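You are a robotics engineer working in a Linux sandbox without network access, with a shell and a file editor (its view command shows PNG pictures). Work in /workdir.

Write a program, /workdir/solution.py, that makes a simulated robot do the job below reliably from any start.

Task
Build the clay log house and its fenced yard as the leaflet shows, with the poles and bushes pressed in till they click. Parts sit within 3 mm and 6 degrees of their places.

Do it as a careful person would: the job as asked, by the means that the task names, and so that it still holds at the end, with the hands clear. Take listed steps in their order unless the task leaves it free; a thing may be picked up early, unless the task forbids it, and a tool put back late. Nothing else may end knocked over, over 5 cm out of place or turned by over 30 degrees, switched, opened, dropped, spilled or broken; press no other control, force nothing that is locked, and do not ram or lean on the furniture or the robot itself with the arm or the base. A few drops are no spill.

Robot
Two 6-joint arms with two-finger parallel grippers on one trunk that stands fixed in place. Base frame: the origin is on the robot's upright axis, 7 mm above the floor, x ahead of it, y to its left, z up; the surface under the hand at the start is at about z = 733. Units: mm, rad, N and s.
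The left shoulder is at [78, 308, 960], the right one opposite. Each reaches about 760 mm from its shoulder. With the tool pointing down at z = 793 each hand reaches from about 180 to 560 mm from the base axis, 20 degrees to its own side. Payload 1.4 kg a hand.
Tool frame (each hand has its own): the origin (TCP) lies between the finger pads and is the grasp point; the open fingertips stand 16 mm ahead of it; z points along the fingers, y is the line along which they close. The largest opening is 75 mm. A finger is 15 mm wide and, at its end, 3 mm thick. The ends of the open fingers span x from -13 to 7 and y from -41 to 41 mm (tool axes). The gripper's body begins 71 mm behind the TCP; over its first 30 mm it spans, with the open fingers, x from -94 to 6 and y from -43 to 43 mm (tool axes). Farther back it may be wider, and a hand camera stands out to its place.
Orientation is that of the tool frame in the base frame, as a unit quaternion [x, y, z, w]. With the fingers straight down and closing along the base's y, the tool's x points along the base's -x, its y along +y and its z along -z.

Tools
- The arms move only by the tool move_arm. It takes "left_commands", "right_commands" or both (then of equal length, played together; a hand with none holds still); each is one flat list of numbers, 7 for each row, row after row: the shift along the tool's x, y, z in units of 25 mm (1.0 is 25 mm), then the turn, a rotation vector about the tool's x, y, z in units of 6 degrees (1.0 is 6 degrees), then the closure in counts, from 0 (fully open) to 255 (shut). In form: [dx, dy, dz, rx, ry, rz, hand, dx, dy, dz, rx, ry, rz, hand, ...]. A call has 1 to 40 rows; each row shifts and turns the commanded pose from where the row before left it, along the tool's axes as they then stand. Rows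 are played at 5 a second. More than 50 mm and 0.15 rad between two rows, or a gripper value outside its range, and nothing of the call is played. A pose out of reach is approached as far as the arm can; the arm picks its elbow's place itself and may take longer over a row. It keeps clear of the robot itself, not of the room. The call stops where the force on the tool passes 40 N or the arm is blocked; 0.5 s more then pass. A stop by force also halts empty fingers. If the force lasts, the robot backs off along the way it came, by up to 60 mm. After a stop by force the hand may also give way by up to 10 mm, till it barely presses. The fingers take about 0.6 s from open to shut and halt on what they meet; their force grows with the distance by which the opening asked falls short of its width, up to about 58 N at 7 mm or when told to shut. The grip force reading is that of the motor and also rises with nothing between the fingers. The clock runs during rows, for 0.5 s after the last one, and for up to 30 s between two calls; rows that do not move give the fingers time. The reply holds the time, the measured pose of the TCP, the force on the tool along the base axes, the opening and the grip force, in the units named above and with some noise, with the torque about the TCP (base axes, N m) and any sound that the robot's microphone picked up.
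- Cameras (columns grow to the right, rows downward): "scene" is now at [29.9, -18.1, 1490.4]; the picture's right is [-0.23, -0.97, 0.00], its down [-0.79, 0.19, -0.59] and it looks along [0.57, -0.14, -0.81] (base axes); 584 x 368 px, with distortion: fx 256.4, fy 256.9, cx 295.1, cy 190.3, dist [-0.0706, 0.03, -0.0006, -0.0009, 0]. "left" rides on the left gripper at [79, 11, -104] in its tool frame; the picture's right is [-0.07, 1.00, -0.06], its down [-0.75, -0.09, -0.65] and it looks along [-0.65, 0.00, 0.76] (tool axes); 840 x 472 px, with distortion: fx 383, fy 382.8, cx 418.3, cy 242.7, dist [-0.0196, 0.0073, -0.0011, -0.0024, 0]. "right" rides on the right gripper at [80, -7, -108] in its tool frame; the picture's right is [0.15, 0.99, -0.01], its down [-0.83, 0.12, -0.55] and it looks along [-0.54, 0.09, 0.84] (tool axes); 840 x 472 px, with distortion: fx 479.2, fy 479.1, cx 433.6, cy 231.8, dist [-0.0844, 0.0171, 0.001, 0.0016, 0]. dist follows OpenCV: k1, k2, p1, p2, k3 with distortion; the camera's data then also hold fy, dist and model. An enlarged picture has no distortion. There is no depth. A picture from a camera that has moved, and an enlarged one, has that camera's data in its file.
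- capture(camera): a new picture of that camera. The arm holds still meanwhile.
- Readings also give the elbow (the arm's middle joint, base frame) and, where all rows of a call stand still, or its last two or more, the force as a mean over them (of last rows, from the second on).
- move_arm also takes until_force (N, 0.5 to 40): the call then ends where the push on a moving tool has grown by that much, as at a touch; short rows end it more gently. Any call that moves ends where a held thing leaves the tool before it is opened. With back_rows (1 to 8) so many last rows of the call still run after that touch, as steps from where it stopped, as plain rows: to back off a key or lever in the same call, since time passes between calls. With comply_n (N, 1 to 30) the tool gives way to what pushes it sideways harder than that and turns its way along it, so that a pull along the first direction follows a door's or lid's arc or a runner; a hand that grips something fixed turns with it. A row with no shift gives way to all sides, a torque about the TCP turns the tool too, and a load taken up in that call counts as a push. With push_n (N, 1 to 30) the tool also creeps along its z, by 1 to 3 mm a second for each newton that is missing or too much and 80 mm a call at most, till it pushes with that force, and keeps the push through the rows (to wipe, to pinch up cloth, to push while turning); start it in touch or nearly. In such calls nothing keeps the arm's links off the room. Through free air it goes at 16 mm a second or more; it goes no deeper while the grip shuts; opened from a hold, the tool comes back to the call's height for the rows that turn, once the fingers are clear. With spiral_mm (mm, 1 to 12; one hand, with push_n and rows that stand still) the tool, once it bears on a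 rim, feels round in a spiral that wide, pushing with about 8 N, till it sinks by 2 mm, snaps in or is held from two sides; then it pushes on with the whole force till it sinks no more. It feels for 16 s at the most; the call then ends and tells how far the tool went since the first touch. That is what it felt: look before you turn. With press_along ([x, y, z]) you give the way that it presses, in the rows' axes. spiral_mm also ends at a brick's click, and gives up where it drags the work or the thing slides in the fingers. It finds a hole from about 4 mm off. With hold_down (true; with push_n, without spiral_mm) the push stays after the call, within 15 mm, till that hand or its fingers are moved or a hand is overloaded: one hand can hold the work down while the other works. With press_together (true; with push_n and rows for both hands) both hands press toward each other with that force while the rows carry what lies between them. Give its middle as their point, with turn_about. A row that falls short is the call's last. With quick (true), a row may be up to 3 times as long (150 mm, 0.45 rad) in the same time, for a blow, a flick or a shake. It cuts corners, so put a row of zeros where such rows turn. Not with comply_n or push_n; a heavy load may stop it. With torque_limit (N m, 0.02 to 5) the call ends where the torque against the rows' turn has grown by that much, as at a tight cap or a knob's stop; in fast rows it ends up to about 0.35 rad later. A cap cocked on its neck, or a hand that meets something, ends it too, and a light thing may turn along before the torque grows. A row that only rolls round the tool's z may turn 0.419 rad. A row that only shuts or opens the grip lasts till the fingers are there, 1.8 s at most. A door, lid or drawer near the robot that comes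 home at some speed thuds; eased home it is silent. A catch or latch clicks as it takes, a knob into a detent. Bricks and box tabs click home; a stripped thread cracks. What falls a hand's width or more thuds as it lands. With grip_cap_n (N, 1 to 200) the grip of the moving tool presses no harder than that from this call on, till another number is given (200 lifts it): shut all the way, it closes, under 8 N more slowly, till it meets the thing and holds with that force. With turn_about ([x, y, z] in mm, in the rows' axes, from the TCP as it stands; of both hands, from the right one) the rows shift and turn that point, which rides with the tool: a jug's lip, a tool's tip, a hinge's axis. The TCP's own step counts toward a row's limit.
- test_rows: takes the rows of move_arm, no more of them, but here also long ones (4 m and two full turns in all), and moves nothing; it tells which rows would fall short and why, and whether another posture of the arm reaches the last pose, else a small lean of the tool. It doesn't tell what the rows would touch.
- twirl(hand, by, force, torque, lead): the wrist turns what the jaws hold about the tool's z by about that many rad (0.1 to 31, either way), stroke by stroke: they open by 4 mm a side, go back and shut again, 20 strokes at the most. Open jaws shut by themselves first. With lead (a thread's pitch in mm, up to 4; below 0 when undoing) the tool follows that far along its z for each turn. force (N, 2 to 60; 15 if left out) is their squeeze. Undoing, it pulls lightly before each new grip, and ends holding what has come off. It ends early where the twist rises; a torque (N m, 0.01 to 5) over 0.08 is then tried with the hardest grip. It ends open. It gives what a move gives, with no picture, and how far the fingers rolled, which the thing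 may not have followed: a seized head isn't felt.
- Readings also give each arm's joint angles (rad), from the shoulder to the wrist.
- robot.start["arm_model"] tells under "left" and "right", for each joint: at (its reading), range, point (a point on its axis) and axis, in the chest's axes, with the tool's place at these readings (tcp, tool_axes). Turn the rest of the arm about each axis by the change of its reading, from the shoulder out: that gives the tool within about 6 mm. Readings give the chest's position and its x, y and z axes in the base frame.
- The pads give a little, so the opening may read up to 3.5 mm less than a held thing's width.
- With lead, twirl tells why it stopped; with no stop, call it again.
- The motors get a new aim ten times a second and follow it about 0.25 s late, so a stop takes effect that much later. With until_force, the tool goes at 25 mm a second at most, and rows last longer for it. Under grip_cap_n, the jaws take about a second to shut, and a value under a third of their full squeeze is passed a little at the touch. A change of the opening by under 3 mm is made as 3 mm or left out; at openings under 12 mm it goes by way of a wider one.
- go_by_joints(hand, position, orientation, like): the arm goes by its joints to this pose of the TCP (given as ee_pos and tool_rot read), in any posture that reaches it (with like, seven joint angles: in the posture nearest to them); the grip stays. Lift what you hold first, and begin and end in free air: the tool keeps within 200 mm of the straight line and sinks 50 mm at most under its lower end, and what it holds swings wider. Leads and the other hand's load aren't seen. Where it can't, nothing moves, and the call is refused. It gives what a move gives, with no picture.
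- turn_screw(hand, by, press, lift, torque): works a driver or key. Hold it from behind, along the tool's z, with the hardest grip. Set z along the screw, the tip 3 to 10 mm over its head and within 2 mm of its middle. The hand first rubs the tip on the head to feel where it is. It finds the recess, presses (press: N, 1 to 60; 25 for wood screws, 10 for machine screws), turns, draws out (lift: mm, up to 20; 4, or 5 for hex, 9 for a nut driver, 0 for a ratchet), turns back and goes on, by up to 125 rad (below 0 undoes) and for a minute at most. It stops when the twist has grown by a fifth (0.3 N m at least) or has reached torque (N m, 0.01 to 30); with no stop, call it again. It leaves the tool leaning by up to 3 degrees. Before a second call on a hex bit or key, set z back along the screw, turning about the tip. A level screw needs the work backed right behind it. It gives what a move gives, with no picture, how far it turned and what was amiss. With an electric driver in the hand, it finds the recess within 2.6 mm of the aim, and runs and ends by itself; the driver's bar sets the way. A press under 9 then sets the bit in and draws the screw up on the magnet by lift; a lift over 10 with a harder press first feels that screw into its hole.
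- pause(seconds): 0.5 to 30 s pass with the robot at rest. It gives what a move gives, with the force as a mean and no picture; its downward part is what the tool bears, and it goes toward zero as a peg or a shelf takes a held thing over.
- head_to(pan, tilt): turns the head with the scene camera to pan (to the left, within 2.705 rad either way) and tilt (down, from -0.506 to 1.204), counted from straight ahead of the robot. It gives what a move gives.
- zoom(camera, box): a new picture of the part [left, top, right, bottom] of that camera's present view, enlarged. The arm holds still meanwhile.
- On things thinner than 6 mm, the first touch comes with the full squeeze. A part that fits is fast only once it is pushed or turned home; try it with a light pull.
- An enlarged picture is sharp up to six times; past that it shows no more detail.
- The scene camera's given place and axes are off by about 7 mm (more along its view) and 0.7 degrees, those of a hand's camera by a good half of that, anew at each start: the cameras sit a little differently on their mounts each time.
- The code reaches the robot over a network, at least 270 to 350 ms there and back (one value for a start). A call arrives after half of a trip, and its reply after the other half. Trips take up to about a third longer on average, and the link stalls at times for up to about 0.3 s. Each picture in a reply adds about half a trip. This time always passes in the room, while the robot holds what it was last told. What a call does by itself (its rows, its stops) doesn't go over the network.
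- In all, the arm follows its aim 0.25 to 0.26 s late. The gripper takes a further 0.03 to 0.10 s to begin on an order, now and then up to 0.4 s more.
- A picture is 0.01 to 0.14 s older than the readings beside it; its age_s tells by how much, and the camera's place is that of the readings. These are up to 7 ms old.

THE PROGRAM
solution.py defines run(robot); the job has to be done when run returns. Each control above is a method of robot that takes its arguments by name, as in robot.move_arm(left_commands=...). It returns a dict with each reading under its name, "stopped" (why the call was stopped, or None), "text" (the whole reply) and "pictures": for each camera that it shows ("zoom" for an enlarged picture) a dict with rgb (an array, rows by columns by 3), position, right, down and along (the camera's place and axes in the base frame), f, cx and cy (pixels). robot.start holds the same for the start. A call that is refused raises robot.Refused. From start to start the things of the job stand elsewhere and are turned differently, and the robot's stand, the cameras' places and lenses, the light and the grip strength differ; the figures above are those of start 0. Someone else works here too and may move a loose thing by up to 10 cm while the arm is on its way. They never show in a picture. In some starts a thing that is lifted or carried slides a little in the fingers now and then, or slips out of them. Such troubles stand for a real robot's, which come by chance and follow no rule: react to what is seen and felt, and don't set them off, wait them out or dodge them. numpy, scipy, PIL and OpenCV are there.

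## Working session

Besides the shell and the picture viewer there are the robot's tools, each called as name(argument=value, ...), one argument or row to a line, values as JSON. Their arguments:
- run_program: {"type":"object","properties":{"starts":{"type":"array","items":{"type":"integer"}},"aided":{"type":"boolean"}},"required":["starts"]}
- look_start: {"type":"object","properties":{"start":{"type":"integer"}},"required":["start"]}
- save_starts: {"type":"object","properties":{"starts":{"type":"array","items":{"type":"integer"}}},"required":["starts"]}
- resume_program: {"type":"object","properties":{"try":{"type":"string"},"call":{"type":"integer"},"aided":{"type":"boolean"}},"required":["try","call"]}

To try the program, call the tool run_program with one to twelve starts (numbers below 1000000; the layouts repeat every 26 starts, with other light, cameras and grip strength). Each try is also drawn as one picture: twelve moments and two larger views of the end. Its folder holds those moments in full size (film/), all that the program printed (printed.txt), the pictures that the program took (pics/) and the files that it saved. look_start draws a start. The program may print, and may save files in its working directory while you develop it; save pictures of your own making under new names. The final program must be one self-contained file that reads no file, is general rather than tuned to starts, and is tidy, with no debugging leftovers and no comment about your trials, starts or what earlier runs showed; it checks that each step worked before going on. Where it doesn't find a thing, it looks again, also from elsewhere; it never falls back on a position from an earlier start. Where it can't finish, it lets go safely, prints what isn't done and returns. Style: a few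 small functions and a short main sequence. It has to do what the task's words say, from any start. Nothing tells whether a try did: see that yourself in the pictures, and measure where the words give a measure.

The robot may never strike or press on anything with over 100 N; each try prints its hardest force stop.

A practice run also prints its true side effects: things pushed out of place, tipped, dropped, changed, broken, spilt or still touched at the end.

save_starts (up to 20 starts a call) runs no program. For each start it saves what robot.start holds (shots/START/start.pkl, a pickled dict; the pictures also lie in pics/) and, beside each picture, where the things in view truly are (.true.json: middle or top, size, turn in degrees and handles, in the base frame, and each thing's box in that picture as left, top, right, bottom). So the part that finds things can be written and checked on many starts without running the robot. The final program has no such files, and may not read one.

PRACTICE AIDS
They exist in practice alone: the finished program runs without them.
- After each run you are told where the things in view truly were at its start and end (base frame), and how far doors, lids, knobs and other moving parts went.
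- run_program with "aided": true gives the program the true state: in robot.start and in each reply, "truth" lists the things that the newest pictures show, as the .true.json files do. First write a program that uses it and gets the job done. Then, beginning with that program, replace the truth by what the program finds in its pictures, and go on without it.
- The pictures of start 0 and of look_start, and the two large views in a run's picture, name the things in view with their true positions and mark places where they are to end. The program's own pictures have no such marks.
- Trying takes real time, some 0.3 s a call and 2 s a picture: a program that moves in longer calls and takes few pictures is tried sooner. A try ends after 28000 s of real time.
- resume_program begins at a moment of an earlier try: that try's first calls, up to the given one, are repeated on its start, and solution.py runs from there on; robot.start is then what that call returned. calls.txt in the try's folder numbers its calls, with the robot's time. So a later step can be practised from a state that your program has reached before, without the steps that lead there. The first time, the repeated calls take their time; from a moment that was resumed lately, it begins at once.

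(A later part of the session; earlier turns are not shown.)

```bash
cd /workdir && cat src/e_arm.py src/f_survey.py
```

```text
# ---------------------------------------------------------------- the arms

UPPER_ARM, FOREARM, FOREARM_BEND, WRIST = 264, 252.24, 0.2402, 74
HAND = shift(44, 0, 166.3)
JOINT_LOW = np.array([-2.58, -1.53, 0.3, -1.53, 0.04, -2.05])
JOINT_HIGH = np.array([3.0, 2.05, 3.05, 1.53, 3.1, 2.05])
STIFFNESS = np.array([80e3, 80e3, 80e3, 10e3, 10e3, 10e3])  # N mm / rad
LAG = np.array([0.005, 0.013, 0.006, 0.006, 0.010, 0.007])  # by which friction holds the joints back
RUN_UP = np.array([0.012, 0, 0.012, 0.025, 0.025, 0.025])  # which gets them all moving
PLAY = np.array([0.0015, 0.004, 0.002, 0.008, 0.008, 0.005])  # within which it is of no use to correct them


class Arm:
    """One arm with its gripper and camera. Poses and angles are the true ones unless they are called read."""

    def __init__(self, robot, name):
        self.robot, self.name = robot, name
        self.side = 1 if name == 'right' else -1
        self.shoulder = self.read_shoulder = np.array([60, -300 * self.side, 960.0])
        self.offsets = np.zeros(6)
        self.opening, self.load = 75, None
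        self.note(robot.start)
        self.command = self.read
        camera = as_view(robot.start['pictures'][name])
        self.lens = camera.lens
        self.mount = self.read_mount = inv(self.read) @ camera.pose

    def links(self, angles):
        """The shoulder, the elbow and the two wrist joints."""
        slopes = np.cumsum(angles[1:4]) - [0, FOREARM_BEND, 0]
        steps = np.c_[np.sin(slopes), np.zeros(3), np.cos(slopes)] * [[UPPER_ARM], [FOREARM], [WRIST]]
        swing = turn('z', np.degrees(self.side * angles[0]))
        return self.shoulder + apply(swing, np.cumsum([(20, 0, 0), *steps], 0))

    def forward(self, angles):
        swing, *pitches, lean, roll = np.degrees(angles)
        wrist = shift(*self.links(angles)[-1]) @ turn('z', self.side * swing) @ turn('y', sum(pitches))
        return wrist @ turn('x', self.side * (lean - 90)) @ turn('z', self.side * roll) @ HAND

    def inverse(self, pose):
        """The joint angles for a pose; one that is too far off is drawn in at its height."""
        x, y, z = apply(pose, -HAND[:3, 3]) - self.shoulder
        axes = turn('z', -heading((x, y))) @ pose
        pitch = np.arctan2(axes[0, 2], axes[2, 2]) % (2 * np.pi)
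        up = np.clip(z - WRIST * np.cos(pitch), -500, 500)
        out = min(np.hypot(x, y) - 20 - WRIST * np.sin(pitch), np.sqrt(513 ** 2 - up ** 2))
        bend = np.arccos(max((out ** 2 + up ** 2 - UPPER_ARM ** 2 - FOREARM ** 2) / (2 * UPPER_ARM * FOREARM), -1))
        upper = np.arctan2(out, up) - np.arctan2(FOREARM * np.sin(bend), UPPER_ARM + FOREARM * np.cos(bend))
        lean, roll = -np.arcsin(np.clip(axes[1, 2], -1, 1)), np.arctan2(axes[1, 0], axes[1, 1])
        return np.array([self.side * np.arctan2(y, x), upper, bend + FOREARM_BEND,
                         pitch - upper - bend - FOREARM_BEND, np.pi / 2 + self.side * lean, self.side * roll])

    def slack(self, pose):
        """How many mm a pose lies within the arm's reach; a joint's limit counts like a lever of 200 mm."""
        angles = self.inverse(pose)
        links = self.links(angles)
        stretch = 506 - norm(links[2] - links[0]) - norm(links[3] - apply(pose, -HAND[:3, 3]))
        return min(stretch, 200 * (np.minimum(angles - JOINT_LOW, JOINT_HIGH - angles).min() - 0.08))

    def jacobian(self, angles, held=np.eye(4)):
        """How a pose that rides with the tool is nudged by each joint."""
        here = self.forward(angles) @ held
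        return np.array([difference(self.forward(angles + step) @ held, here) for step in 1e-5 * np.eye(6)]).T / 1e-5

    def adjust(self, errors):
        """Takes on the errors of the six joints (degrees), of the camera's mount (a twist) and of the shoulder."""
        self.offsets, self.mount = np.radians(errors[:6]), self.read_mount @ twist(errors[6:12])
        change = self.read_shoulder + errors[12:] - self.shoulder
        self.shoulder = self.shoulder + change
        self.read, self.command = shift(*change) @ self.read, shift(*change) @ self.command

    def note(self, reply):
        self.reply = reply
        self.read = self.forward(np.delete(reply[self.name + '_joint angles'], 2))
        self.read[:3, 3] = reply[self.name + '_ee_pos'] + self.shoulder - self.read_shoulder
        self.width = reply[self.name + '_grip_width']

    @property
    def angles(self):
        return self.inverse(self.read) + self.offsets

    @property
    def pose(self):
        return self.forward(self.angles)

    @property
    def aim(self):
        """The joint angles last commanded."""
        return self.inverse(self.command) + self.offsets

    def jump(self, angles):
        """Goes quickly by the joints through free air."""
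        target = self.forward(angles - self.offsets)
        position = target[:3, 3] - self.shoulder + self.read_shoulder
        try:
            self.note(self.robot.go_by_joints(hand=self.name, position=position.tolist(),
                                              orientation=Rotation.from_matrix(target[:3, :3]).as_quat().tolist(),
                                              like=np.insert(angles - self.offsets, 2, 0).tolist()))
            self.command = target
        except self.robot.Refused:
            self.play([angles])
        self.heed()

    def heed(self):
        if self.reply['stopped'] or 'out of reach' in self.reply['text']:
            self.command = self.read
            raise Trouble(self.reply['stopped'] or f'the {self.name} arm falls short')

    def play(self, path, **options):
        """Goes through a list of joint angles, one row each, or more where a step is too long for one."""
        rows = []
        for last, angles in zip([self.aim, *path], path):
            for count in range(2, 200):
                poses = [self.forward(between - self.offsets) for between in np.linspace(last, angles, count)[1:]]
                steps = np.array([untwist(inv(a) @ b) for a, b in zip([self.command, *poses], poses)])
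                if norm(steps[:, :3], axis=1).max() < 48 and norm(steps[:, 3:], axis=1).max() < 8.4:
                    break
            rows += [[*step[:3] / 25, *step[3:] / 6, round(255 * (1 - self.opening / 75))] for step in steps]
            self.command = poses[-1]
        for first in range(0, len(rows), 40):
            commands = {self.name + '_commands': np.ravel(rows[first:first + 40]).tolist()}
            self.note(self.robot.move_arm(**commands, **options))
            self.heed()

    def leading(self, angles):
        """The command that takes the joints to these angles against their friction."""
        way = np.sign(angles - self.angles)
        lead = way * np.clip((self.aim - self.angles) * way, LAG, 3 * LAG)
        return np.where(abs(angles - self.angles) > PLAY, angles + lead, self.aim)

    def straining(self, angles, force):
        """What has to be added to the command for the soft joints to exert a force."""
        return np.array(force) @ self.jacobian(angles, shift(z=12))[:3] / STIFFNESS

    def line(self, start, goal, step, force=(0, 0, 0)):
        """Commands for a straight way, so many mm a row, at whose end the tool exerts a force."""
        change = difference(goal, start)
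        shares = np.linspace(0, 1, int(max(norm(change) / step, norm(force) / 5)) + 2)
        path = np.array([self.inverse(nudged(start, change * share)) for share in shares])
        lead = LAG * np.clip(np.diff(path, axis=0) * len(path) / 0.01, -1, 1)
        return list(path[1:] + lead + np.outer(shares[1:], self.straining(path[-1], force)))

    def slide(self, goal, step=15, force=(0, 0, 0)):
        self.play(self.line(self.pose, goal, step, force))

    def settle(self, goal, within):
        """Corrects the tool's pose till it is within so many mm and degrees."""
        for _ in range(3):
            if (abs(difference(goal, self.pose)) > within).any():
                self.play([self.leading(self.inverse(goal))])

    def stroke(self, goal, length):
        """Comes straight down to a pose, always with the same run-up, so that the joints trail alike each time."""
        path = [self.inverse(shift(z=height) @ goal) for height in np.arange(0, length + 13, 4)[::-1]]
        run_up = RUN_UP * np.sign(path[0] - path[-1] + 1e-3)
        self.jump(path[0] + run_up)
        self.play([path[1] + run_up / 2, *path[3:]])

    def set_jaws(self, opening):
        """Takes the strain off the arm, then moves the fingers."""
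        strain = abs(self.aim - self.angles).max()
        if strain > 0.03:
            self.play(list(np.linspace(self.aim, self.angles, int(strain / 0.06) + 2)[1:]))
        self.opening = min(opening, 75)
        self.play([self.aim])

    def haul(self, way, force):
        """Drags or pushes something over the table, with the force that it turns out to need."""
        start, way = self.pose, np.append(way, 0)
        force = force * unit(way)
        for share in [*np.linspace(0, 1, int(norm(way) / 25) + 2)[1:], 1]:
            goal = shift(*share * way) @ start
            angles = self.inverse(goal)
            self.play(list(np.linspace(self.aim, angles + self.straining(angles, force), 5)[1:]))
            force = np.clip(force + 0.12 * difference(goal, self.pose)[:3], -22, 22)

    def look(self, point, radius):
        """A new picture that shows so many mm round a point."""
        whole = View(None, self.lens, self.pose @ self.mount)
        view = enlarge(self.robot, self.name, whole, point, self.lens[1, 2] / radius / whole.scale(point))
        self.read = shift(*self.shoulder - self.read_shoulder) @ view.pose @ inv(self.read_mount)
        view.pose = self.pose @ self.mount
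        return view

    def gazing(self, point, distance, bearing, dip, roll=0):
        """The tool's pose from which the camera sees a point beyond the fingers, along a bearing and downward."""
        camera = shift(*point) @ turn('z', bearing - 90) @ turn('x', -90 - dip) @ shift(z=-distance)
        return camera @ turn('z', 180 + roll) @ turn('x', -10) @ inv(self.mount)

    @property
    def parked(self):
        return shift(330, self.shoulder[1], 1190) @ turn('y', -48) @ DOWN

    def park(self):
        self.jump(self.inverse(self.parked))


# ---------------------------------------------------------------- calibration

FINGERTIPS = np.array([(6.3, -39, 15.7), (6.3, 39, 15.7)])


def fingertip_rays(views, tool):
    """The directions, in the camera's axes, of the tips of the open fingers, which alone are dull in all views."""
    light = np.max([blur(2.0 * view.rgb.max(2) - view.rgb.min(2), 1) for view in views], 0)
    view, rays = views[-1], []
    for tip, flank in zip(view.project(apply(tool, FINGERTIPS)), view.project(apply(tool, FINGERTIPS - (6, 0, 10)))):
        along = unit(tip - flank)
        offset = np.dstack(np.mgrid[:light.shape[0], :light.shape[1]][::-1]) - tip
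        near = norm(offset, axis=2) < 0.17 * view.lens[0, 0]
        dark = near & (light < np.percentile(light[near], (2, 50)) @ (0.6, 0.4))
        labels = cv2.connectedComponents(dark.astype(np.uint8))[1]
        finger = offset[labels == np.bincount(labels[dark]).argmax()]
        front = (finger @ along).max()
        end = finger[finger @ along > front - 0.005 * view.lens[0, 0]].mean(0)
        rays.append(view.ray(tip + end + along * (front - end @ along)) @ view.pose[:3, :3])
    return np.array(rays)


def varied_postures(arm, point, count):
    """Postures, as unlike as may be, in which the arm looks at a point from high over the table's middle."""
    postures = []
    for x, y, z, roll in product((170, 250, 330, 410), (-30, 50, 130, 210, 290), (1000, 1070, 1140), (-60, -20, 20, 60)):
        sight = point - (x, -arm.side * y, z)
        dip = np.degrees(np.arcsin(-unit(sight)[2]))
        pose = arm.gazing(point, norm(sight), heading(sight), dip, roll)
        angles = arm.inverse(pose)
        if dip > 35 and pose[2, 3] > 910 and arm.slack(pose) > 5 and abs(arm.links(angles)[:, 1]).max() < 340:
            postures.append(angles)
    chosen = [arm.aim]
    for _ in range(count):
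        chosen.append(max(postures, key=lambda angles: norm((angles - chosen) * (2, 2, 1, 1, 1, 0.4), axis=1).min()))
    return sorted(chosen[1:], key=lambda angles: angles[5])


def sightings(arm, lawn):
    """Joint readings, each with the lawn's pose in the camera's frame, and the directions of the fingertips."""
    found, tips = [], []
    for number, angles in enumerate(varied_postures(arm, lawn.pose[:3, 3], 9)):
        arm.jump(angles)
        view = arm.look(lawn.pose[:3, 3], 140)
        seen = lawn.seen_in(view)
        if seen is not None:
            found.append((arm.angles, inv(view.pose) @ seen))
        if number % 3 == 2:
            tips.append(arm.look(apply(arm.pose, FINGERTIPS.mean(0)), 38))
    if len(found) < 4:
        raise Trouble(f'the {arm.name} camera does not make out the lawn')
    rays = fingertip_rays(tips, arm.pose)
    arm.park()
    return found, rays


def calibrate(arms, head, lawn):
    """Finds the errors of the joints' readings and of the cameras' places, with the lawn's true pose."""
    data = [sightings(arm, lawn) for arm in arms]
    by_head, level = lawn.pose, upright(lawn.pose)

    def misfits(values):
        lawn.pose = level @ shift(*values[30:33]) @ turn('z', values[33])
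        out = [values[30:] / (10, 10, 10, 0.8)]
        for arm, (found, rays), errors in zip(arms, data, values[:30].reshape(2, 15)):
            arm.adjust(errors)
            out.append(errors / np.repeat((3, 6, 0.3, 8, 1.5), (6, 3, 3, 2, 1)))
            out.append((unit(apply(inv(arm.mount), FINGERTIPS)) - rays).ravel() / 0.002)
            out += [difference(arm.forward(angles + arm.offsets), lawn.pose @ inv(arm.mount @ seen))
                    / np.repeat((1, 0.2), 3) for angles, seen in found]
        return np.concatenate(out)

    rough = least_squares(misfits, np.zeros(34), loss='soft_l1', f_scale=3, ftol=1e-3).x
    misfits(least_squares(misfits, rough, loss='cauchy', f_scale=3, ftol=1e-4).x)
    head.correction = lawn.pose @ inv(by_head)


# ---------------------------------------------------------------- what lies on the table

class Thing:
    def __init__(self, kind, pose):
        self.kind, self.pose = kind, pose

    @property
    def pieces(self):
        return pieces_of(self.kind, self.pose)


def all_pieces(things):
    return [piece for thing in things for piece in thing.pieces]


def colour_doubt(view, thing, floor, grass):
    """How far the colours within a thing's outline are from what they should be; grass is the lawn's colour."""
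    def area(pieces):
        return view.mask([np.maximum(apply(thing.pose, piece), (-np.inf, -np.inf, floor)) for piece in pieces])

    covered, doubts = view.cover.copy(), []
    for stuff, pieces in reversed(SHAPES[thing.kind].items()):
        colours = view.colours[cv2.erode(area(pieces), np.ones((3, 3))) > covered]
        covered |= area(pieces)
        if len(colours) < 100 * view.scale(thing.pose[:3, 3]) ** 2:
            continue
        tone, (greenest, reddest) = np.median(colours, 0), np.percentile(colours[:, 0], (3, 97))
        doubts.append(0 if grass is None else norm((tone - grass)[::2] - np.clip((tone - grass)[::2], *TONES[stuff])))
        if stuff == 'roses' or thing.kind == 'window wall':
            doubts.append(max(0, 0.6 - (reddest - greenest)))
        elif stuff == 'clay':
            doubts.append(max(0, (norm(colours - tone, axis=1) > 0.25).mean() - 0.08, tone[0] - greenest - 0.45))
        if thing.kind == 'doorway wall':
            gap = view.colours[area(logs(-11, 11, 0, 1, 2)) > cv2.dilate(covered, np.ones((3, 3)))]
            doubts.append(0.5 * max(0, (norm(gap - tone, axis=1) < 0.2).sum() / (len(gap) + 10) - 0.4))
    return sum(doubts or [1])


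def rated(views, kind, guess, spread, floor=0, grass=None):
    """How well a part suits the pictures near a guess, in outline and colours, and the part as fitted."""
    score, pose = fit(views, kind, guess, spread, floor)
    thing = Thing(kind, pose)
    facing = max(views, key=lambda view: abs(unit(apply(inv(pose), view.pose[:3, 3]))[1]))
    return score / (1 + (colour_doubt(facing, thing, floor, grass) / 0.15) ** 2), thing


def best_first(options):
    return sorted(options, key=lambda option: -option[0])


def paper_and_cloth(plan):
    """Marks what is as white as the leaflet, or blue, with the print between."""
    far = plan.rgb[:230, 400:1200, 2]
    white = np.median(plan.colours[:230, 400:1200][far >= np.percentile(far, 85)], 0)
    pale = (plan.colours[..., 0] < white[0] + 0.06) & (plan.colours[..., 1] > white[1] - 0.1) & (plan.cover == 0)
    pale = cv2.morphologyEx(pale.astype(np.uint8), cv2.MORPH_OPEN, np.ones((7, 7)))
    return cv2.dilate(cv2.morphologyEx(pale, cv2.MORPH_CLOSE, np.ones((81, 81))), np.ones((9, 9)))


def find_room_wall(plan, height):
    """The wall that rises at the table's left edge."""
    ahead, across = np.mgrid[-200:200:8, 370:800:2]
    best = (0.04, 800, 0)
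    for slope in np.arange(-0.4, 0.4, 0.008):
        points = np.dstack([500 + ahead, np.minimum(across + slope * ahead, 795), np.full(ahead.shape, height)])
        strips = sample(plan.colours, plan.project(points))
        steps = np.percentile(norm(strips[:, 3:] - strips[:, :-3], axis=2), 20, axis=0)
        best = max(best, (steps.max(), across[0, steps.argmax() + 1], slope))
    return Thing('room wall', shift(500, best[1], height) @ turn('z', heading((1, best[2]))))


def find_rack(plan, kind, height):
    turns = range(0, 180 if kind == 'wall rack' else 360, 2)
    rough = search(plan, kind, [shift(480, 0, height) @ turn('z', yaw) for yaw in turns], 700, 3)[0][1]
    poses = [rough @ turn('z', flip + yaw / 2) for flip in (0, 180) for yaw in range(-4, 5)]
    return Thing(kind, search(plan, kind, poses, 8)[0][1])


def find_seated(plan, racks, wanted, grass):
    """Those of the wanted parts that stand in the racks."""
    options, found = [], []
    for rack in racks:
        for kinds, seat in SEATS[rack.kind]:
            play, spread = (16, (4, 1, 0.5, 4, 0.5, 1)) if kinds == WALLS else (2, (1, 1, 0.5, 1, 1, 1))
            options += [rated([plan], kind, search(plan, kind, [rack.pose @ seat], play)[0][1], spread,
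                              rack.pose[2, 3] + RACK_TOP + 1, grass) for kind in set(kinds) & set(wanted)]
    for score, part in best_first(options):
        free = all(norm(part.pose[:3, 3] - other.pose[:3, 3]) > 35 for other in found)
        if score > 0.25 and free and [other.kind for other in found].count(part.kind) < wanted.count(part.kind):
            found.append(part)
    return found


def find_loose(plan, kind, height, grass):
    """The likeliest place where a part of this kind lies about, with its score."""
    found, kept = [], []
    for (rest, turns), x, y in product(RESTS[kind], range(250, 740, 160), range(-560, 700, 160)):
        poses = [shift(x, y, height + 6) @ turn('z', yaw) @ rest for yaw in turns]
        found += search(plan, kind, poses, 85, 2)[:2]
    for _, pose in best_first(found):
        if len(kept) < 10 and all(norm(difference(pose, other)) > 20 for other in kept):
            kept.append(pose)
    return best_first(rated([plan], kind, pose, (5, 5, 6, 4, 4, 5), 0, grass) for pose in kept)[0]


class Scene:
    """What is known of the table: the lawn with what is built on it, the racks and the parts that still wait."""

    def __init__(self, head, lawn):
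        self.head, self.lawn = head, lawn
        self.height = lawn.pose[2, 3] - LAWN_THICKNESS
        self.built, self.racks, self.parts = [], [], []
        self.fixtures = [Thing('table', shift(z=self.height)), Thing('trunk', np.eye(4))]

    @property
    def house(self):
        dowels = [('dowel', shift(*foot)) for foot in DOWELS]
        return [Thing(kind, self.lawn.pose @ place) for kind, place in [('lawn', np.eye(4)), *dowels, *self.built]]

    @property
    def things(self):
        return self.fixtures + self.house + self.racks + self.parts

    @property
    def missing(self):
        known = [kind for kind, _ in self.built] + [part.kind for part in self.parts]
        return list((Counter(KIT) - Counter(known)).elements())

    def support(self, points):
        """The height of the table or the board under each point."""
        heights = [self.height + thickness * (abs(apply(inv(board.pose), points))[..., :2] < half).all(-1)
                   for board, thickness, half in [(self.lawn, LAWN_THICKNESS, (95, 100)),
                                                  *((rack, RACK_TOP, (140, 120)) for rack in self.racks)]]
        return np.max(heights, 0)

    def read(self, plan):
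        """Finds the racks and the parts anew in a plan of the table."""
        self.racks, self.parts = [], []
        self.fixtures[2:] = self.fixtures[2:] or [find_room_wall(plan, self.height)]
        for kind in SEATS:
            plan.hide(all_pieces(self.house + self.racks))
            self.racks.append(find_rack(plan, kind, self.height))
        plan.hide(all_pieces(self.house + self.racks))
        self.plan, self.paper = plan, paper_and_cloth(plan)
        grass = np.median(plan.colours[plan.mask(self.house[0].pieces) > 0], 0)
        self.gather(plan, ['roof half'], grass, self.paper)
        self.parts += find_seated(plan, self.racks, self.missing, grass)
        self.gather(plan, RESTS, grass, self.paper)

    def gather(self, plan, kinds, grass, ignored):
        """Looks for the missing parts of these kinds anywhere in a plan."""
        for kind in kinds:
            while True:
                plan.hide(all_pieces(self.house + self.parts + self.fixtures[1:2]))
                plan.cover |= ignored
                score, part = find_loose(plan, kind, self.height, grass) if kind in self.missing else (0, None)
                if score < (0.15 if kind == 'bush' else 0.3):
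                    break
                points = apply(part.pose, marks(part.kind))
                level = part.pose[2, 3] + (self.support(points) - points[:, 2]).max() - 7 * (kind == 'bush')
                part.pose[:3, 3] = plan.ground(plan.project(part.pose[:3, 3]), level)
                self.parts.append(part)
```

```bash
cd /workdir && cat src/g_plans.py src/h_hands.py
```

```text
# ---------------------------------------------------------------- keeping clear

FACETS = unit(np.array([(x, y, z) for x, y, z in product((-3, 0, 3), (-3, 0, 3), (-4, 0, 4))
                        if 0 < np.count_nonzero((x, y, z)) < 3], float))


@lru_cache(None)
def extents(kind):
    return (np.vstack(pieces_of(kind, np.eye(4))) @ FACETS.T).max(0)


@lru_cache(None)
def marks(kind):
    """Points spread over a part."""
    points = np.hstack([np.linspace(piece, piece.mean(0), 6) for piece in pieces_of(kind, np.eye(4))]).reshape(-1, 3)
    return points[np.unique((points / 12).round(), axis=0, return_index=True)[1]]


@lru_cache(None)
def hand_balls(opening):
    """Middles and radii of balls that fill the fingers, the gripper's body and the camera."""
    balls = [(-44, 0, -140, 45), (85, 0, -115, 30), (35, 0, -125, 25), *product((-62, -26), (-32, 32), [-100], [36])]
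    for z, side in product((14.5, 11, 7, 2, -4, -11, -19, -28, -38, -50), (-1, 1)):
        radius, back = np.interp(z, (-60, 16), (12.5, 1.5)), np.interp(z, (-60, -32, 16), (-94, -50, -6))
        balls += [(x, side * (opening / 2 + radius), z, radius) for x in np.linspace(back + radius, 7 - radius, 5)]
    return np.array(balls)


def arm_balls(arm, angles, opening):
    balls, links = hand_balls(round(opening)), arm.links(angles)
    limbs = np.linspace(links[:-1], links[1:], 5)[1:].reshape(-1, 3)
    return np.vstack([np.c_[apply(arm.forward(angles), balls[:, :3]), balls[:, 3]], np.insert(limbs, 3, 45, 1)])


def hand_pieces(tool, width):
    """The fingers and the gripper's body, for hiding in pictures."""
    finger = np.vstack([block((back, 7), (0, thick), (z,)) for back, thick, z in ((-7, 3, 16), (-50, 17, -32))])
    root = np.vstack([finger[4:], block((-94, 7), (0, 28), (-60, -75))])
    jaws = [(piece + (0, width / 2 + 0.5, 0)) * (1, side, 1) for piece in (finger, root) for side in (-1, 1)]
    return [apply(tool, piece) for piece in (*jaws, block((-94, 6), (-45, 45), (-71, -110)))]


def screens(thing, others, eye):
    """What of the other things may stand between a thing and an eye."""
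    corners, eye, found = np.vstack(pieces_of(thing.kind, np.eye(4))), apply(inv(thing.pose), eye), []
    for piece, axis in product(all_pieces(others), np.vstack([np.eye(3), -np.eye(3)])):
        piece, level = apply(inv(thing.pose), piece), (corners @ axis).max()
        if eye @ axis > level and (piece @ axis).max() > level:
            found.append(apply(thing.pose, piece + np.outer((level - piece @ axis).clip(0), axis)))
    return found


def gap_between(balls, others):
    return (norm(balls[:, None, :3] - others[:, :3], axis=2) - balls[:, 3:] - others[:, 3]).min(1)


class Obstacles:
    """Things, each wrapped in a few planes."""

    def __init__(self, things):
        self.planes = np.array([np.c_[FACETS, -extents(thing.kind)] @ inv(thing.pose) for thing in things])

    def gaps(self, points):
        return (self.planes @ np.insert(points, 3, 1, 1).T).max(1).min(0)

    def clearance(self, balls):
        """The least gap to any ball; the large ones have to keep farther off."""
        return (self.gaps(balls[:, :3]) - 1.25 * balls[:, 3]).min()


# ---------------------------------------------------------------- choosing grips

GRIPS = {  # thickness, height of the fingertips, and their places along the part
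    'lower side wall': (11, 18, (0, -15, 15)), 'window wall': (11, 10, (0, -15, 15)), 'gable': (11, 38, (0, -14, 14)),
    'plain end wall': (11, 19, (0, -20, 20)), 'doorway wall': (11, 19, (-21, 21)), 'door': (6, 9, (0,)),
    'short fence': (6.4, 9, (0,)), 'long fence': (6.4, 6, (-11, 11)), 'pole': (12, 36, (0,)), 'dowel': (4, 22, (0,)),
    'beam': (10, 1.5, (0, -10, 10)), 'roof half': (12, 49.5, (0, -10, 10)), 'bush': (22, 11.5, (0,))}
ROUND = ('pole', 'bush', 'dowel')


class Grip:
    """The tool's pose in a part's frame, the width that it holds, and how awkward that is."""

    def __init__(self, spot, yaw, pitch, width, cost, depth=16):
        self.pose = spot @ turn('z', yaw) @ turn('y', -pitch) @ DOWN @ shift(z=-depth)
        self.width, self.opening, self.cost = width, min(width + 16, 75), cost + abs(pitch - 8) / 12


@lru_cache(None)
def grips_for(kind):
    width, height, offsets = GRIPS[kind]
    if kind == 'bush':
        return [Grip(shift(z=height), yaw, pitch, width, 0, 9) for yaw in (0, 180) for pitch in range(-20, 41, 5)]
    grips = [Grip(turn('z', yaw) @ shift(offset, 0, height + abs(pitch) / 12), 0, pitch, width, rank)
             for yaw in range(0, 360, 30 if kind in ROUND else 180) for pitch in (-20, -10, 0, 10, 20, 30, 38)
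             for rank, offset in enumerate(offsets)]
    if kind == 'roof half':
        grips += [Grip(shift(0, y, 42 - 0.75 * abs(y)), yaw, pitch, 50, 8 + abs(y) / 10)
                  for y, yaw, pitch in product((-30, 0, 30), (-90, 90), (0, 15, 28, 38))]
    return grips


def turns_of(kind, pose):
    """The poses that come to the same as this one."""
    return [pose @ turn('z', yaw) for yaw in range(0, 360, 30 if kind in ROUND else 360 if kind == 'roof half' else 180)]


def awkwardness(arm, tool, opening, obstacles):
    """How hard it is to come straight down to a pose; infinite where it cannot be done."""
    poses = [shift(z=height) @ tool for height in (0, 50)]
    slack = arm.slack(poses[0])
    if slack < 0 or arm.slack(poses[1]) < 0:
        return np.inf
    balls = np.vstack([arm_balls(arm, arm.inverse(pose), opening) for pose in poses])
    clearance = obstacles.clearance(balls + (0, 0, 4, 0))
    return np.inf if clearance < 1 else max(0, 25 - slack) / 5 + max(0, 5 - clearance)


def best_move(arms, things, parts, targets):
    """The easiest way to take one of the parts to one of the targets: the arm, the part, the grip and the target."""
    best, least = None, np.inf
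    for arm, part in product(arms, parts):
        obstacles = Obstacles([thing for thing in things if thing is not part])
        for grip in sorted(grips_for(part.kind), key=lambda grip: grip.cost):
            taking = grip.cost
            if taking < least:
                taking += awkwardness(arm, part.pose @ grip.pose, grip.opening, obstacles)
            for target in targets:
                if taking < least:
                    cost = taking + 1.5 * awkwardness(arm, target @ grip.pose, grip.width + 10, obstacles)
                    best, least = ((arm, part, grip, target), cost) if cost < least else (best, least)
    return best


# ---------------------------------------------------------------- choosing places for the boards

def footprint(things, ways=((0, 0),), margin=0):
    """The ground that things cover at these shifts and between them."""
    corners = np.vstack(all_pieces(things))[:, :2].astype(np.float32)
    offsets = np.array(ways)[:, None] + margin * FACETS[:, :2]
    return cv2.convexHull((cv2.convexHull(corners) + offsets.reshape(-1, 2)).reshape(-1, 2).astype(np.float32))


def overlap(ground, other):
    return cv2.intersectConvexConvex(ground, other)[0] > 150


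def riders(rack, parts):
    return [part for part in parts if (abs(apply(inv(rack.pose), part.pose[:3, 3]))[:2] < (140, 120)).all()]


def overreach(arm, kind, pose, ways):
    """By how many mm a part is too far off for an arm, roughly, at each of these shifts."""
    sight = pose[:2, 3] + ways - arm.shoulder[:2]
    lengthwise = 0.7 if kind in ROUND else (unit(sight) @ pose[:2, 0]) ** 2
    return norm(sight, axis=1) - 480 - 75 * lengthwise


def nearer(arms, thing):
    return min(arms, key=lambda arm: norm(thing.pose[:3, 3] - arm.shoulder))


def lawn_ways(scene, arms):
    """Shifts of the lawn, the best first, each with its cost: the arms should reach the places of their parts."""
    ways = np.array(list(product(range(310, 440, 10), range(-140, 180, 10)))) - scene.lawn.pose[:2, 3]
    excess = [np.full(len(ways), -15)]
    for kind, place in chain(*STEPS):
        pose = scene.lawn.pose @ place
        source = next((part for part in scene.parts if part.kind == kind == 'bush'), scene.racks[kind not in WALLS])
        excess += [overreach(nearer(arms, source), kind, pose, ways), 240 - pose[0, 3] - ways[:, 0]]
    return sorted(zip(np.max(excess, 0) + norm(ways, axis=1) / 20, map(tuple, ways)))


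def rack_ways(scene, arms, rack):
    """Shifts of a rack, the best first, each with its cost: its parts should come within reach."""
    ways = np.array(list(product(range(-200, 1, 10), range(-120, 121, 10))))
    excess = [overreach(nearer(arms, rack), part.kind, part.pose, ways) - 15 for part in riders(rack, scene.parts)]
    costs = np.max([np.zeros(len(ways)), *excess], 0) * 2 + norm(ways, axis=1) / 20 + 5 * ways.any(1)
    points = apply(rack.pose @ shift(z=-RACK_TOP), marks(rack.kind)) + np.insert(ways, 2, 0, 1)[:, None]
    fouled = sample(scene.paper, scene.plan.project(points), 1).sum(1) + (points[..., 0] < 215).sum(1)
    allowed = fouled <= fouled[~ways.any(1)]
    return sorted(zip(costs[allowed], map(tuple, ways[allowed])))


def arrangement(scene, arms):
    """The shifts that bring the lawn and the racks within reach, in an order in which they do not meet."""
    def swept(board, *ways):
        return cv2.convexHull(np.vstack([grounds[board] + np.float32(way) for way in ways]))

    lawn, best, least = scene.house[0], [], np.inf
    grounds = {board: footprint([board]) for board in (lawn, *scene.racks)}
    options = {rack: rack_ways(scene, arms, rack) for rack in scene.racks}
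    for total, way in lawn_ways(scene, arms):
        if total >= least:
            break
        moves = [(lawn, way)]
        for rack in scene.racks:
            for (cost, own), first in product(options[rack], (False, True)):
                if not (overlap(swept(lawn, (0, 0), way), swept(rack, own if first else (0, 0)))
                        or overlap(swept(rack, (0, 0), own), swept(lawn, (0, 0) if first else way))):
                    moves.insert(0 if first else len(moves), (rack, own))
                    total += cost
                    break
        if len(moves) == 3 and total < least:
            best, least = moves, total
    return [(board, np.array(way)) for board, way in best if norm(way) > 8]


# ---------------------------------------------------------------- moving about, looking and taking

class Lost(Trouble):
    """Something is not where it was thought to be."""


class Hand:
    """An arm at work in the scene."""

    def __init__(self, arm, scene):
        self.arm, self.scene, self.other = arm, scene, None
        self.error = np.eye(4)  # takes the arm's poses to where its camera finds them, beside the lawn

    @property
    def tool(self):
        return self.error @ self.arm.pose

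    @property
    def held(self):
        return Thing(self.arm.load.kind, self.tool @ self.arm.load.pose)

    def holding(self, pose):
        """The arm's pose that brings the load to this one."""
        return inv(self.error) @ pose @ inv(self.arm.load.pose)

    def bulk(self):
        """The larger balls that fill the arm; with a load, also where it will be when it has set that down."""
        arm = self.arm
        balls = arm_balls(arm, arm.angles, arm.width)
        balls = balls[balls[:, 3] > 7]
        return np.vstack([balls, balls - (0, 0, 50, 0)]) if arm.load else balls

    def room(self, angles, obstacles, others):
        """How far the arm and its load would stay from things and from the other arm."""
        arm, balls = self.arm, arm_balls(self.arm, angles, self.arm.width)
        apart = gap_between(balls[balls[:, 3] > 7], others).min()
        if arm.load:
            load = apply(arm.forward(angles) @ arm.load.pose, marks(arm.load.kind))
            balls = np.vstack([balls, np.insert(load, 3, 0, 1)])
        return min(obstacles.clearance(balls), apart - 50)

    def route(self, goal):
        """The stops on the lowest clear way to a pose, or None."""
        arm, obstacles, others, routes = self.arm, Obstacles(self.scene.things), self.other.bulk(), []
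        for detour, level in product(([], [arm.parked]), self.scene.height + np.array([0, 120, 170, 230, 300, 380])):
            up, over = [[shift(z=level - pose[2, 3]) @ pose] * int(pose[2, 3] < level - 15) for pose in (arm.pose, goal)]
            stops = [arm.inverse(pose) for pose in (arm.pose, *up, *detour, *over, goal)]
            stops = np.clip(stops, JOINT_LOW + 0.06, JOINT_HIGH - 0.06)
            path = np.linspace(stops[:-1], stops[1:], 14, axis=1).reshape(-1, 6)
            rooms = np.array([self.room(angles, obstacles, others) for angles in path])
            ends = [rooms[k] - 3 + 60 * norm(path - path[k], axis=1) for k in (0, -1)]
            if (rooms > np.min(ends, 0).clip(max=25)).all():
                return stops[1:]
            if rooms.min() > min(0, rooms[0] - 3):
                routes.append((rooms.min(), stops[1:]))
        return best_first(routes)[0][1] if routes else None

    def travel(self, *goals):
        """Goes to the first of these poses to which there is a way."""
        for goal in goals:
            stops = [] if norm(difference(goal, self.arm.pose)) < 12 else self.route(goal)
            if stops is not None:
                for angles in stops:
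                    self.arm.jump(angles)
                return
        raise Trouble(f'the {self.arm.name} arm finds no clear way')

    def park(self):
        self.travel(self.arm.parked)

    def viewpoints(self, thing, earlier, distances, dips):
        """Poses from which the camera sees a thing well, and from another side than these earlier cameras."""
        arm, points = self.arm, apply(thing.pose, marks(thing.kind))
        middle, obstacles, others, options = points.mean(0), Obstacles(self.scene.things), self.other.bulk(), []
        blinds = Obstacles([other for other in self.scene.things if other is not thing])
        fingers = arm_balls(self.other.arm, self.other.arm.angles, self.other.arm.width)
        for distance, bearing, dip in product(distances, range(-180, 180, 15), dips):
            pose = arm.gazing(middle, distance, bearing, dip)
            if arm.slack(pose) > 0 and self.room(arm.inverse(pose), obstacles, others) > 25:
                eye = apply(pose, arm.mount[:3, 3])
                sights = (points[:, None] + unit(eye - middle) * np.arange(12, distance, 14)[:, None]).reshape(-1, 3)
                gaps = gap_between(np.insert(sights, 3, 3, 1), fingers[fingers[:, 3] > 4])
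                free = (np.minimum(blinds.gaps(sights), gaps).reshape(len(points), -1) > 0).all(1)
                alike = np.cos(np.radians([heading(middle - camera[:3, 3]) - bearing for camera in earlier]))
                options.append((5 * free.mean() - 3 * (alike ** 4).sum() - 0.3 * norm(arm.inverse(pose) - arm.angles)
                                - distance / 200 - dip / 60, pose))
        return [pose for _, pose in best_first(options)[:8]]

    def picture(self, points):
        """A picture that takes in these points."""
        arm = self.arm
        whole = View(None, arm.lens, arm.pose @ arm.mount)
        pixels = whole.project(points).clip(0, 2 * arm.lens[:2, 2])
        middle = whole.pose[:3, 3] + 200 * whole.ray((pixels.min(0) + pixels.max(0)) / 2)
        return arm.look(middle, (np.ptp(pixels, axis=0) / (3.5, 2) + 1).max() / whole.scale(middle))

    def screened(self, view, thing):
        """The picture with the hands and whatever stands before a thing marked."""
        others = [other for other in self.scene.house[1:] + self.scene.parts if other is not thing]
        view.hide(screens(thing, others + self.scene.fixtures[1:2], view.pose[:3, 3])
                  + hand_pieces(view.pose @ inv(self.arm.mount), self.arm.width)
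                  + hand_pieces(self.other.tool, self.other.arm.width))
        return view

    def close_up(self, part):
        points = apply(part.pose, marks(part.kind))[:, None] + 25 * FACETS
        return self.screened(self.picture(points.reshape(-1, 3)), part)

    def lawn_view(self, thing):
        """A picture of a thing over the lawn, with the camera located by the lawn; None if that fails."""
        lawn = self.scene.lawn
        view = self.picture(np.vstack([*thing.pieces, *self.scene.house[0].pieces]))
        seen = lawn.seen_in(view)
        DBG(' lawn', self.arm.name, None if seen is None else difference(seen, lawn.pose))
        if seen is None:
            return None
        if norm(difference(seen, lawn.pose)) > 8:
            lawn.move_to(seen)
            raise Lost('the lawn has moved')
        self.error = lawn.pose @ inv(seen)
        view.pose = self.error @ view.pose
        return view

    def examine(self, part, grip):
        """Finds a part's exact pose from two sides, and stays above it."""
        above = shift(z=50) @ part.pose @ grip.pose
        self.travel(*self.viewpoints(part, [above @ self.arm.mount], (220, 280), (45, 60, 75)))
        views = [self.close_up(part)]
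        self.travel(above)
        views.append(self.close_up(part))
        score, found = located(views, part, (6, 6, 2.5, 4, 4, 5), self.scene.support(part.pose[:3, 3]))
        if score < 0.2:
            raise Lost(f'the {part.kind} is not where it was')
        part.pose = found.pose

    def grasp(self, thing, grip):
        arm, tool = self.arm, thing.pose @ grip.pose
        self.travel(shift(z=50) @ tool)
        arm.opening = grip.opening
        arm.slide(shift(z=28) @ tool, 8)
        arm.settle(shift(z=28) @ tool, (2, 2, 6, 2, 2, 2))
        arm.slide(tool, 10)
        arm.settle(tool, 1.5)
        arm.set_jaws(0)
        DBG('gripped', difference(arm.pose, tool), arm.width)
        if not -3 < arm.width - grip.width < 3:
            raise Lost(f'the fingers miss the {thing.kind}')

    def take(self, part, grip):
        self.grasp(part, grip)
        slip = untwist(inv(self.arm.pose) @ part.pose @ grip.pose) * (1, 0, 1, 0, 1, 0)
        self.arm.load = Thing(part.kind, twist(slip) @ inv(grip.pose))
        self.scene.parts.remove(part)
        self.arm.slide(shift(z=55) @ self.arm.pose, 10)

    def let_go(self):
        arm = self.arm
        arm.set_jaws(arm.width + 14)
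        arm.load = None
        arm.slide(shift(z=50) @ arm.pose, 10)
        arm.set_jaws(75)


def located(views, part, spread, floor):
    """A part's pose from close pictures, with its score; it is known to about this spread along its own axes."""
    middle, spread = shift(*marks(part.kind).mean(0)), np.array(spread)
    axis = np.eye(6)[3 + spread[3:].argmax()] * spread
    turned = [part.pose @ middle @ twist(share * axis) @ inv(middle) for share in np.linspace(-2, 2, 7)]
    sights = [search(view, part.kind, turned, 16, 1)[0][1] for view in views]
    guesses = [part.pose]
    for chosen in [*zip(zip(views, sights)), zip(views, sights)]:
        weight, pull = np.diag(1 / spread[:3] ** 2), np.zeros(3)
        for view, sight in chosen:
            ray = unit(apply(inv(sight @ middle), view.pose[:3, 3]))
            across = np.eye(3) - np.outer(ray, ray)
            weight, pull = weight + across, pull + across @ (inv(part.pose) @ sight)[:3, 3]
        guesses.append(shift(*apply(part.pose, np.linalg.solve(weight, pull)) - sight[:3, 3]) @ sight)
    options = [rated(views, part.kind, guess, spread / 2, floor + 1) for guess in guesses]
    odd = [norm(untwist(inv(part.pose) @ found.pose) / spread) for _, found in options]
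    score, found = best_first((score / (1 + (off / 8) ** 2), found) for (score, found), off in zip(options, odd))[0]
    LOCATED(views, part, spread, floor, found, score, options)
    return score, found
```

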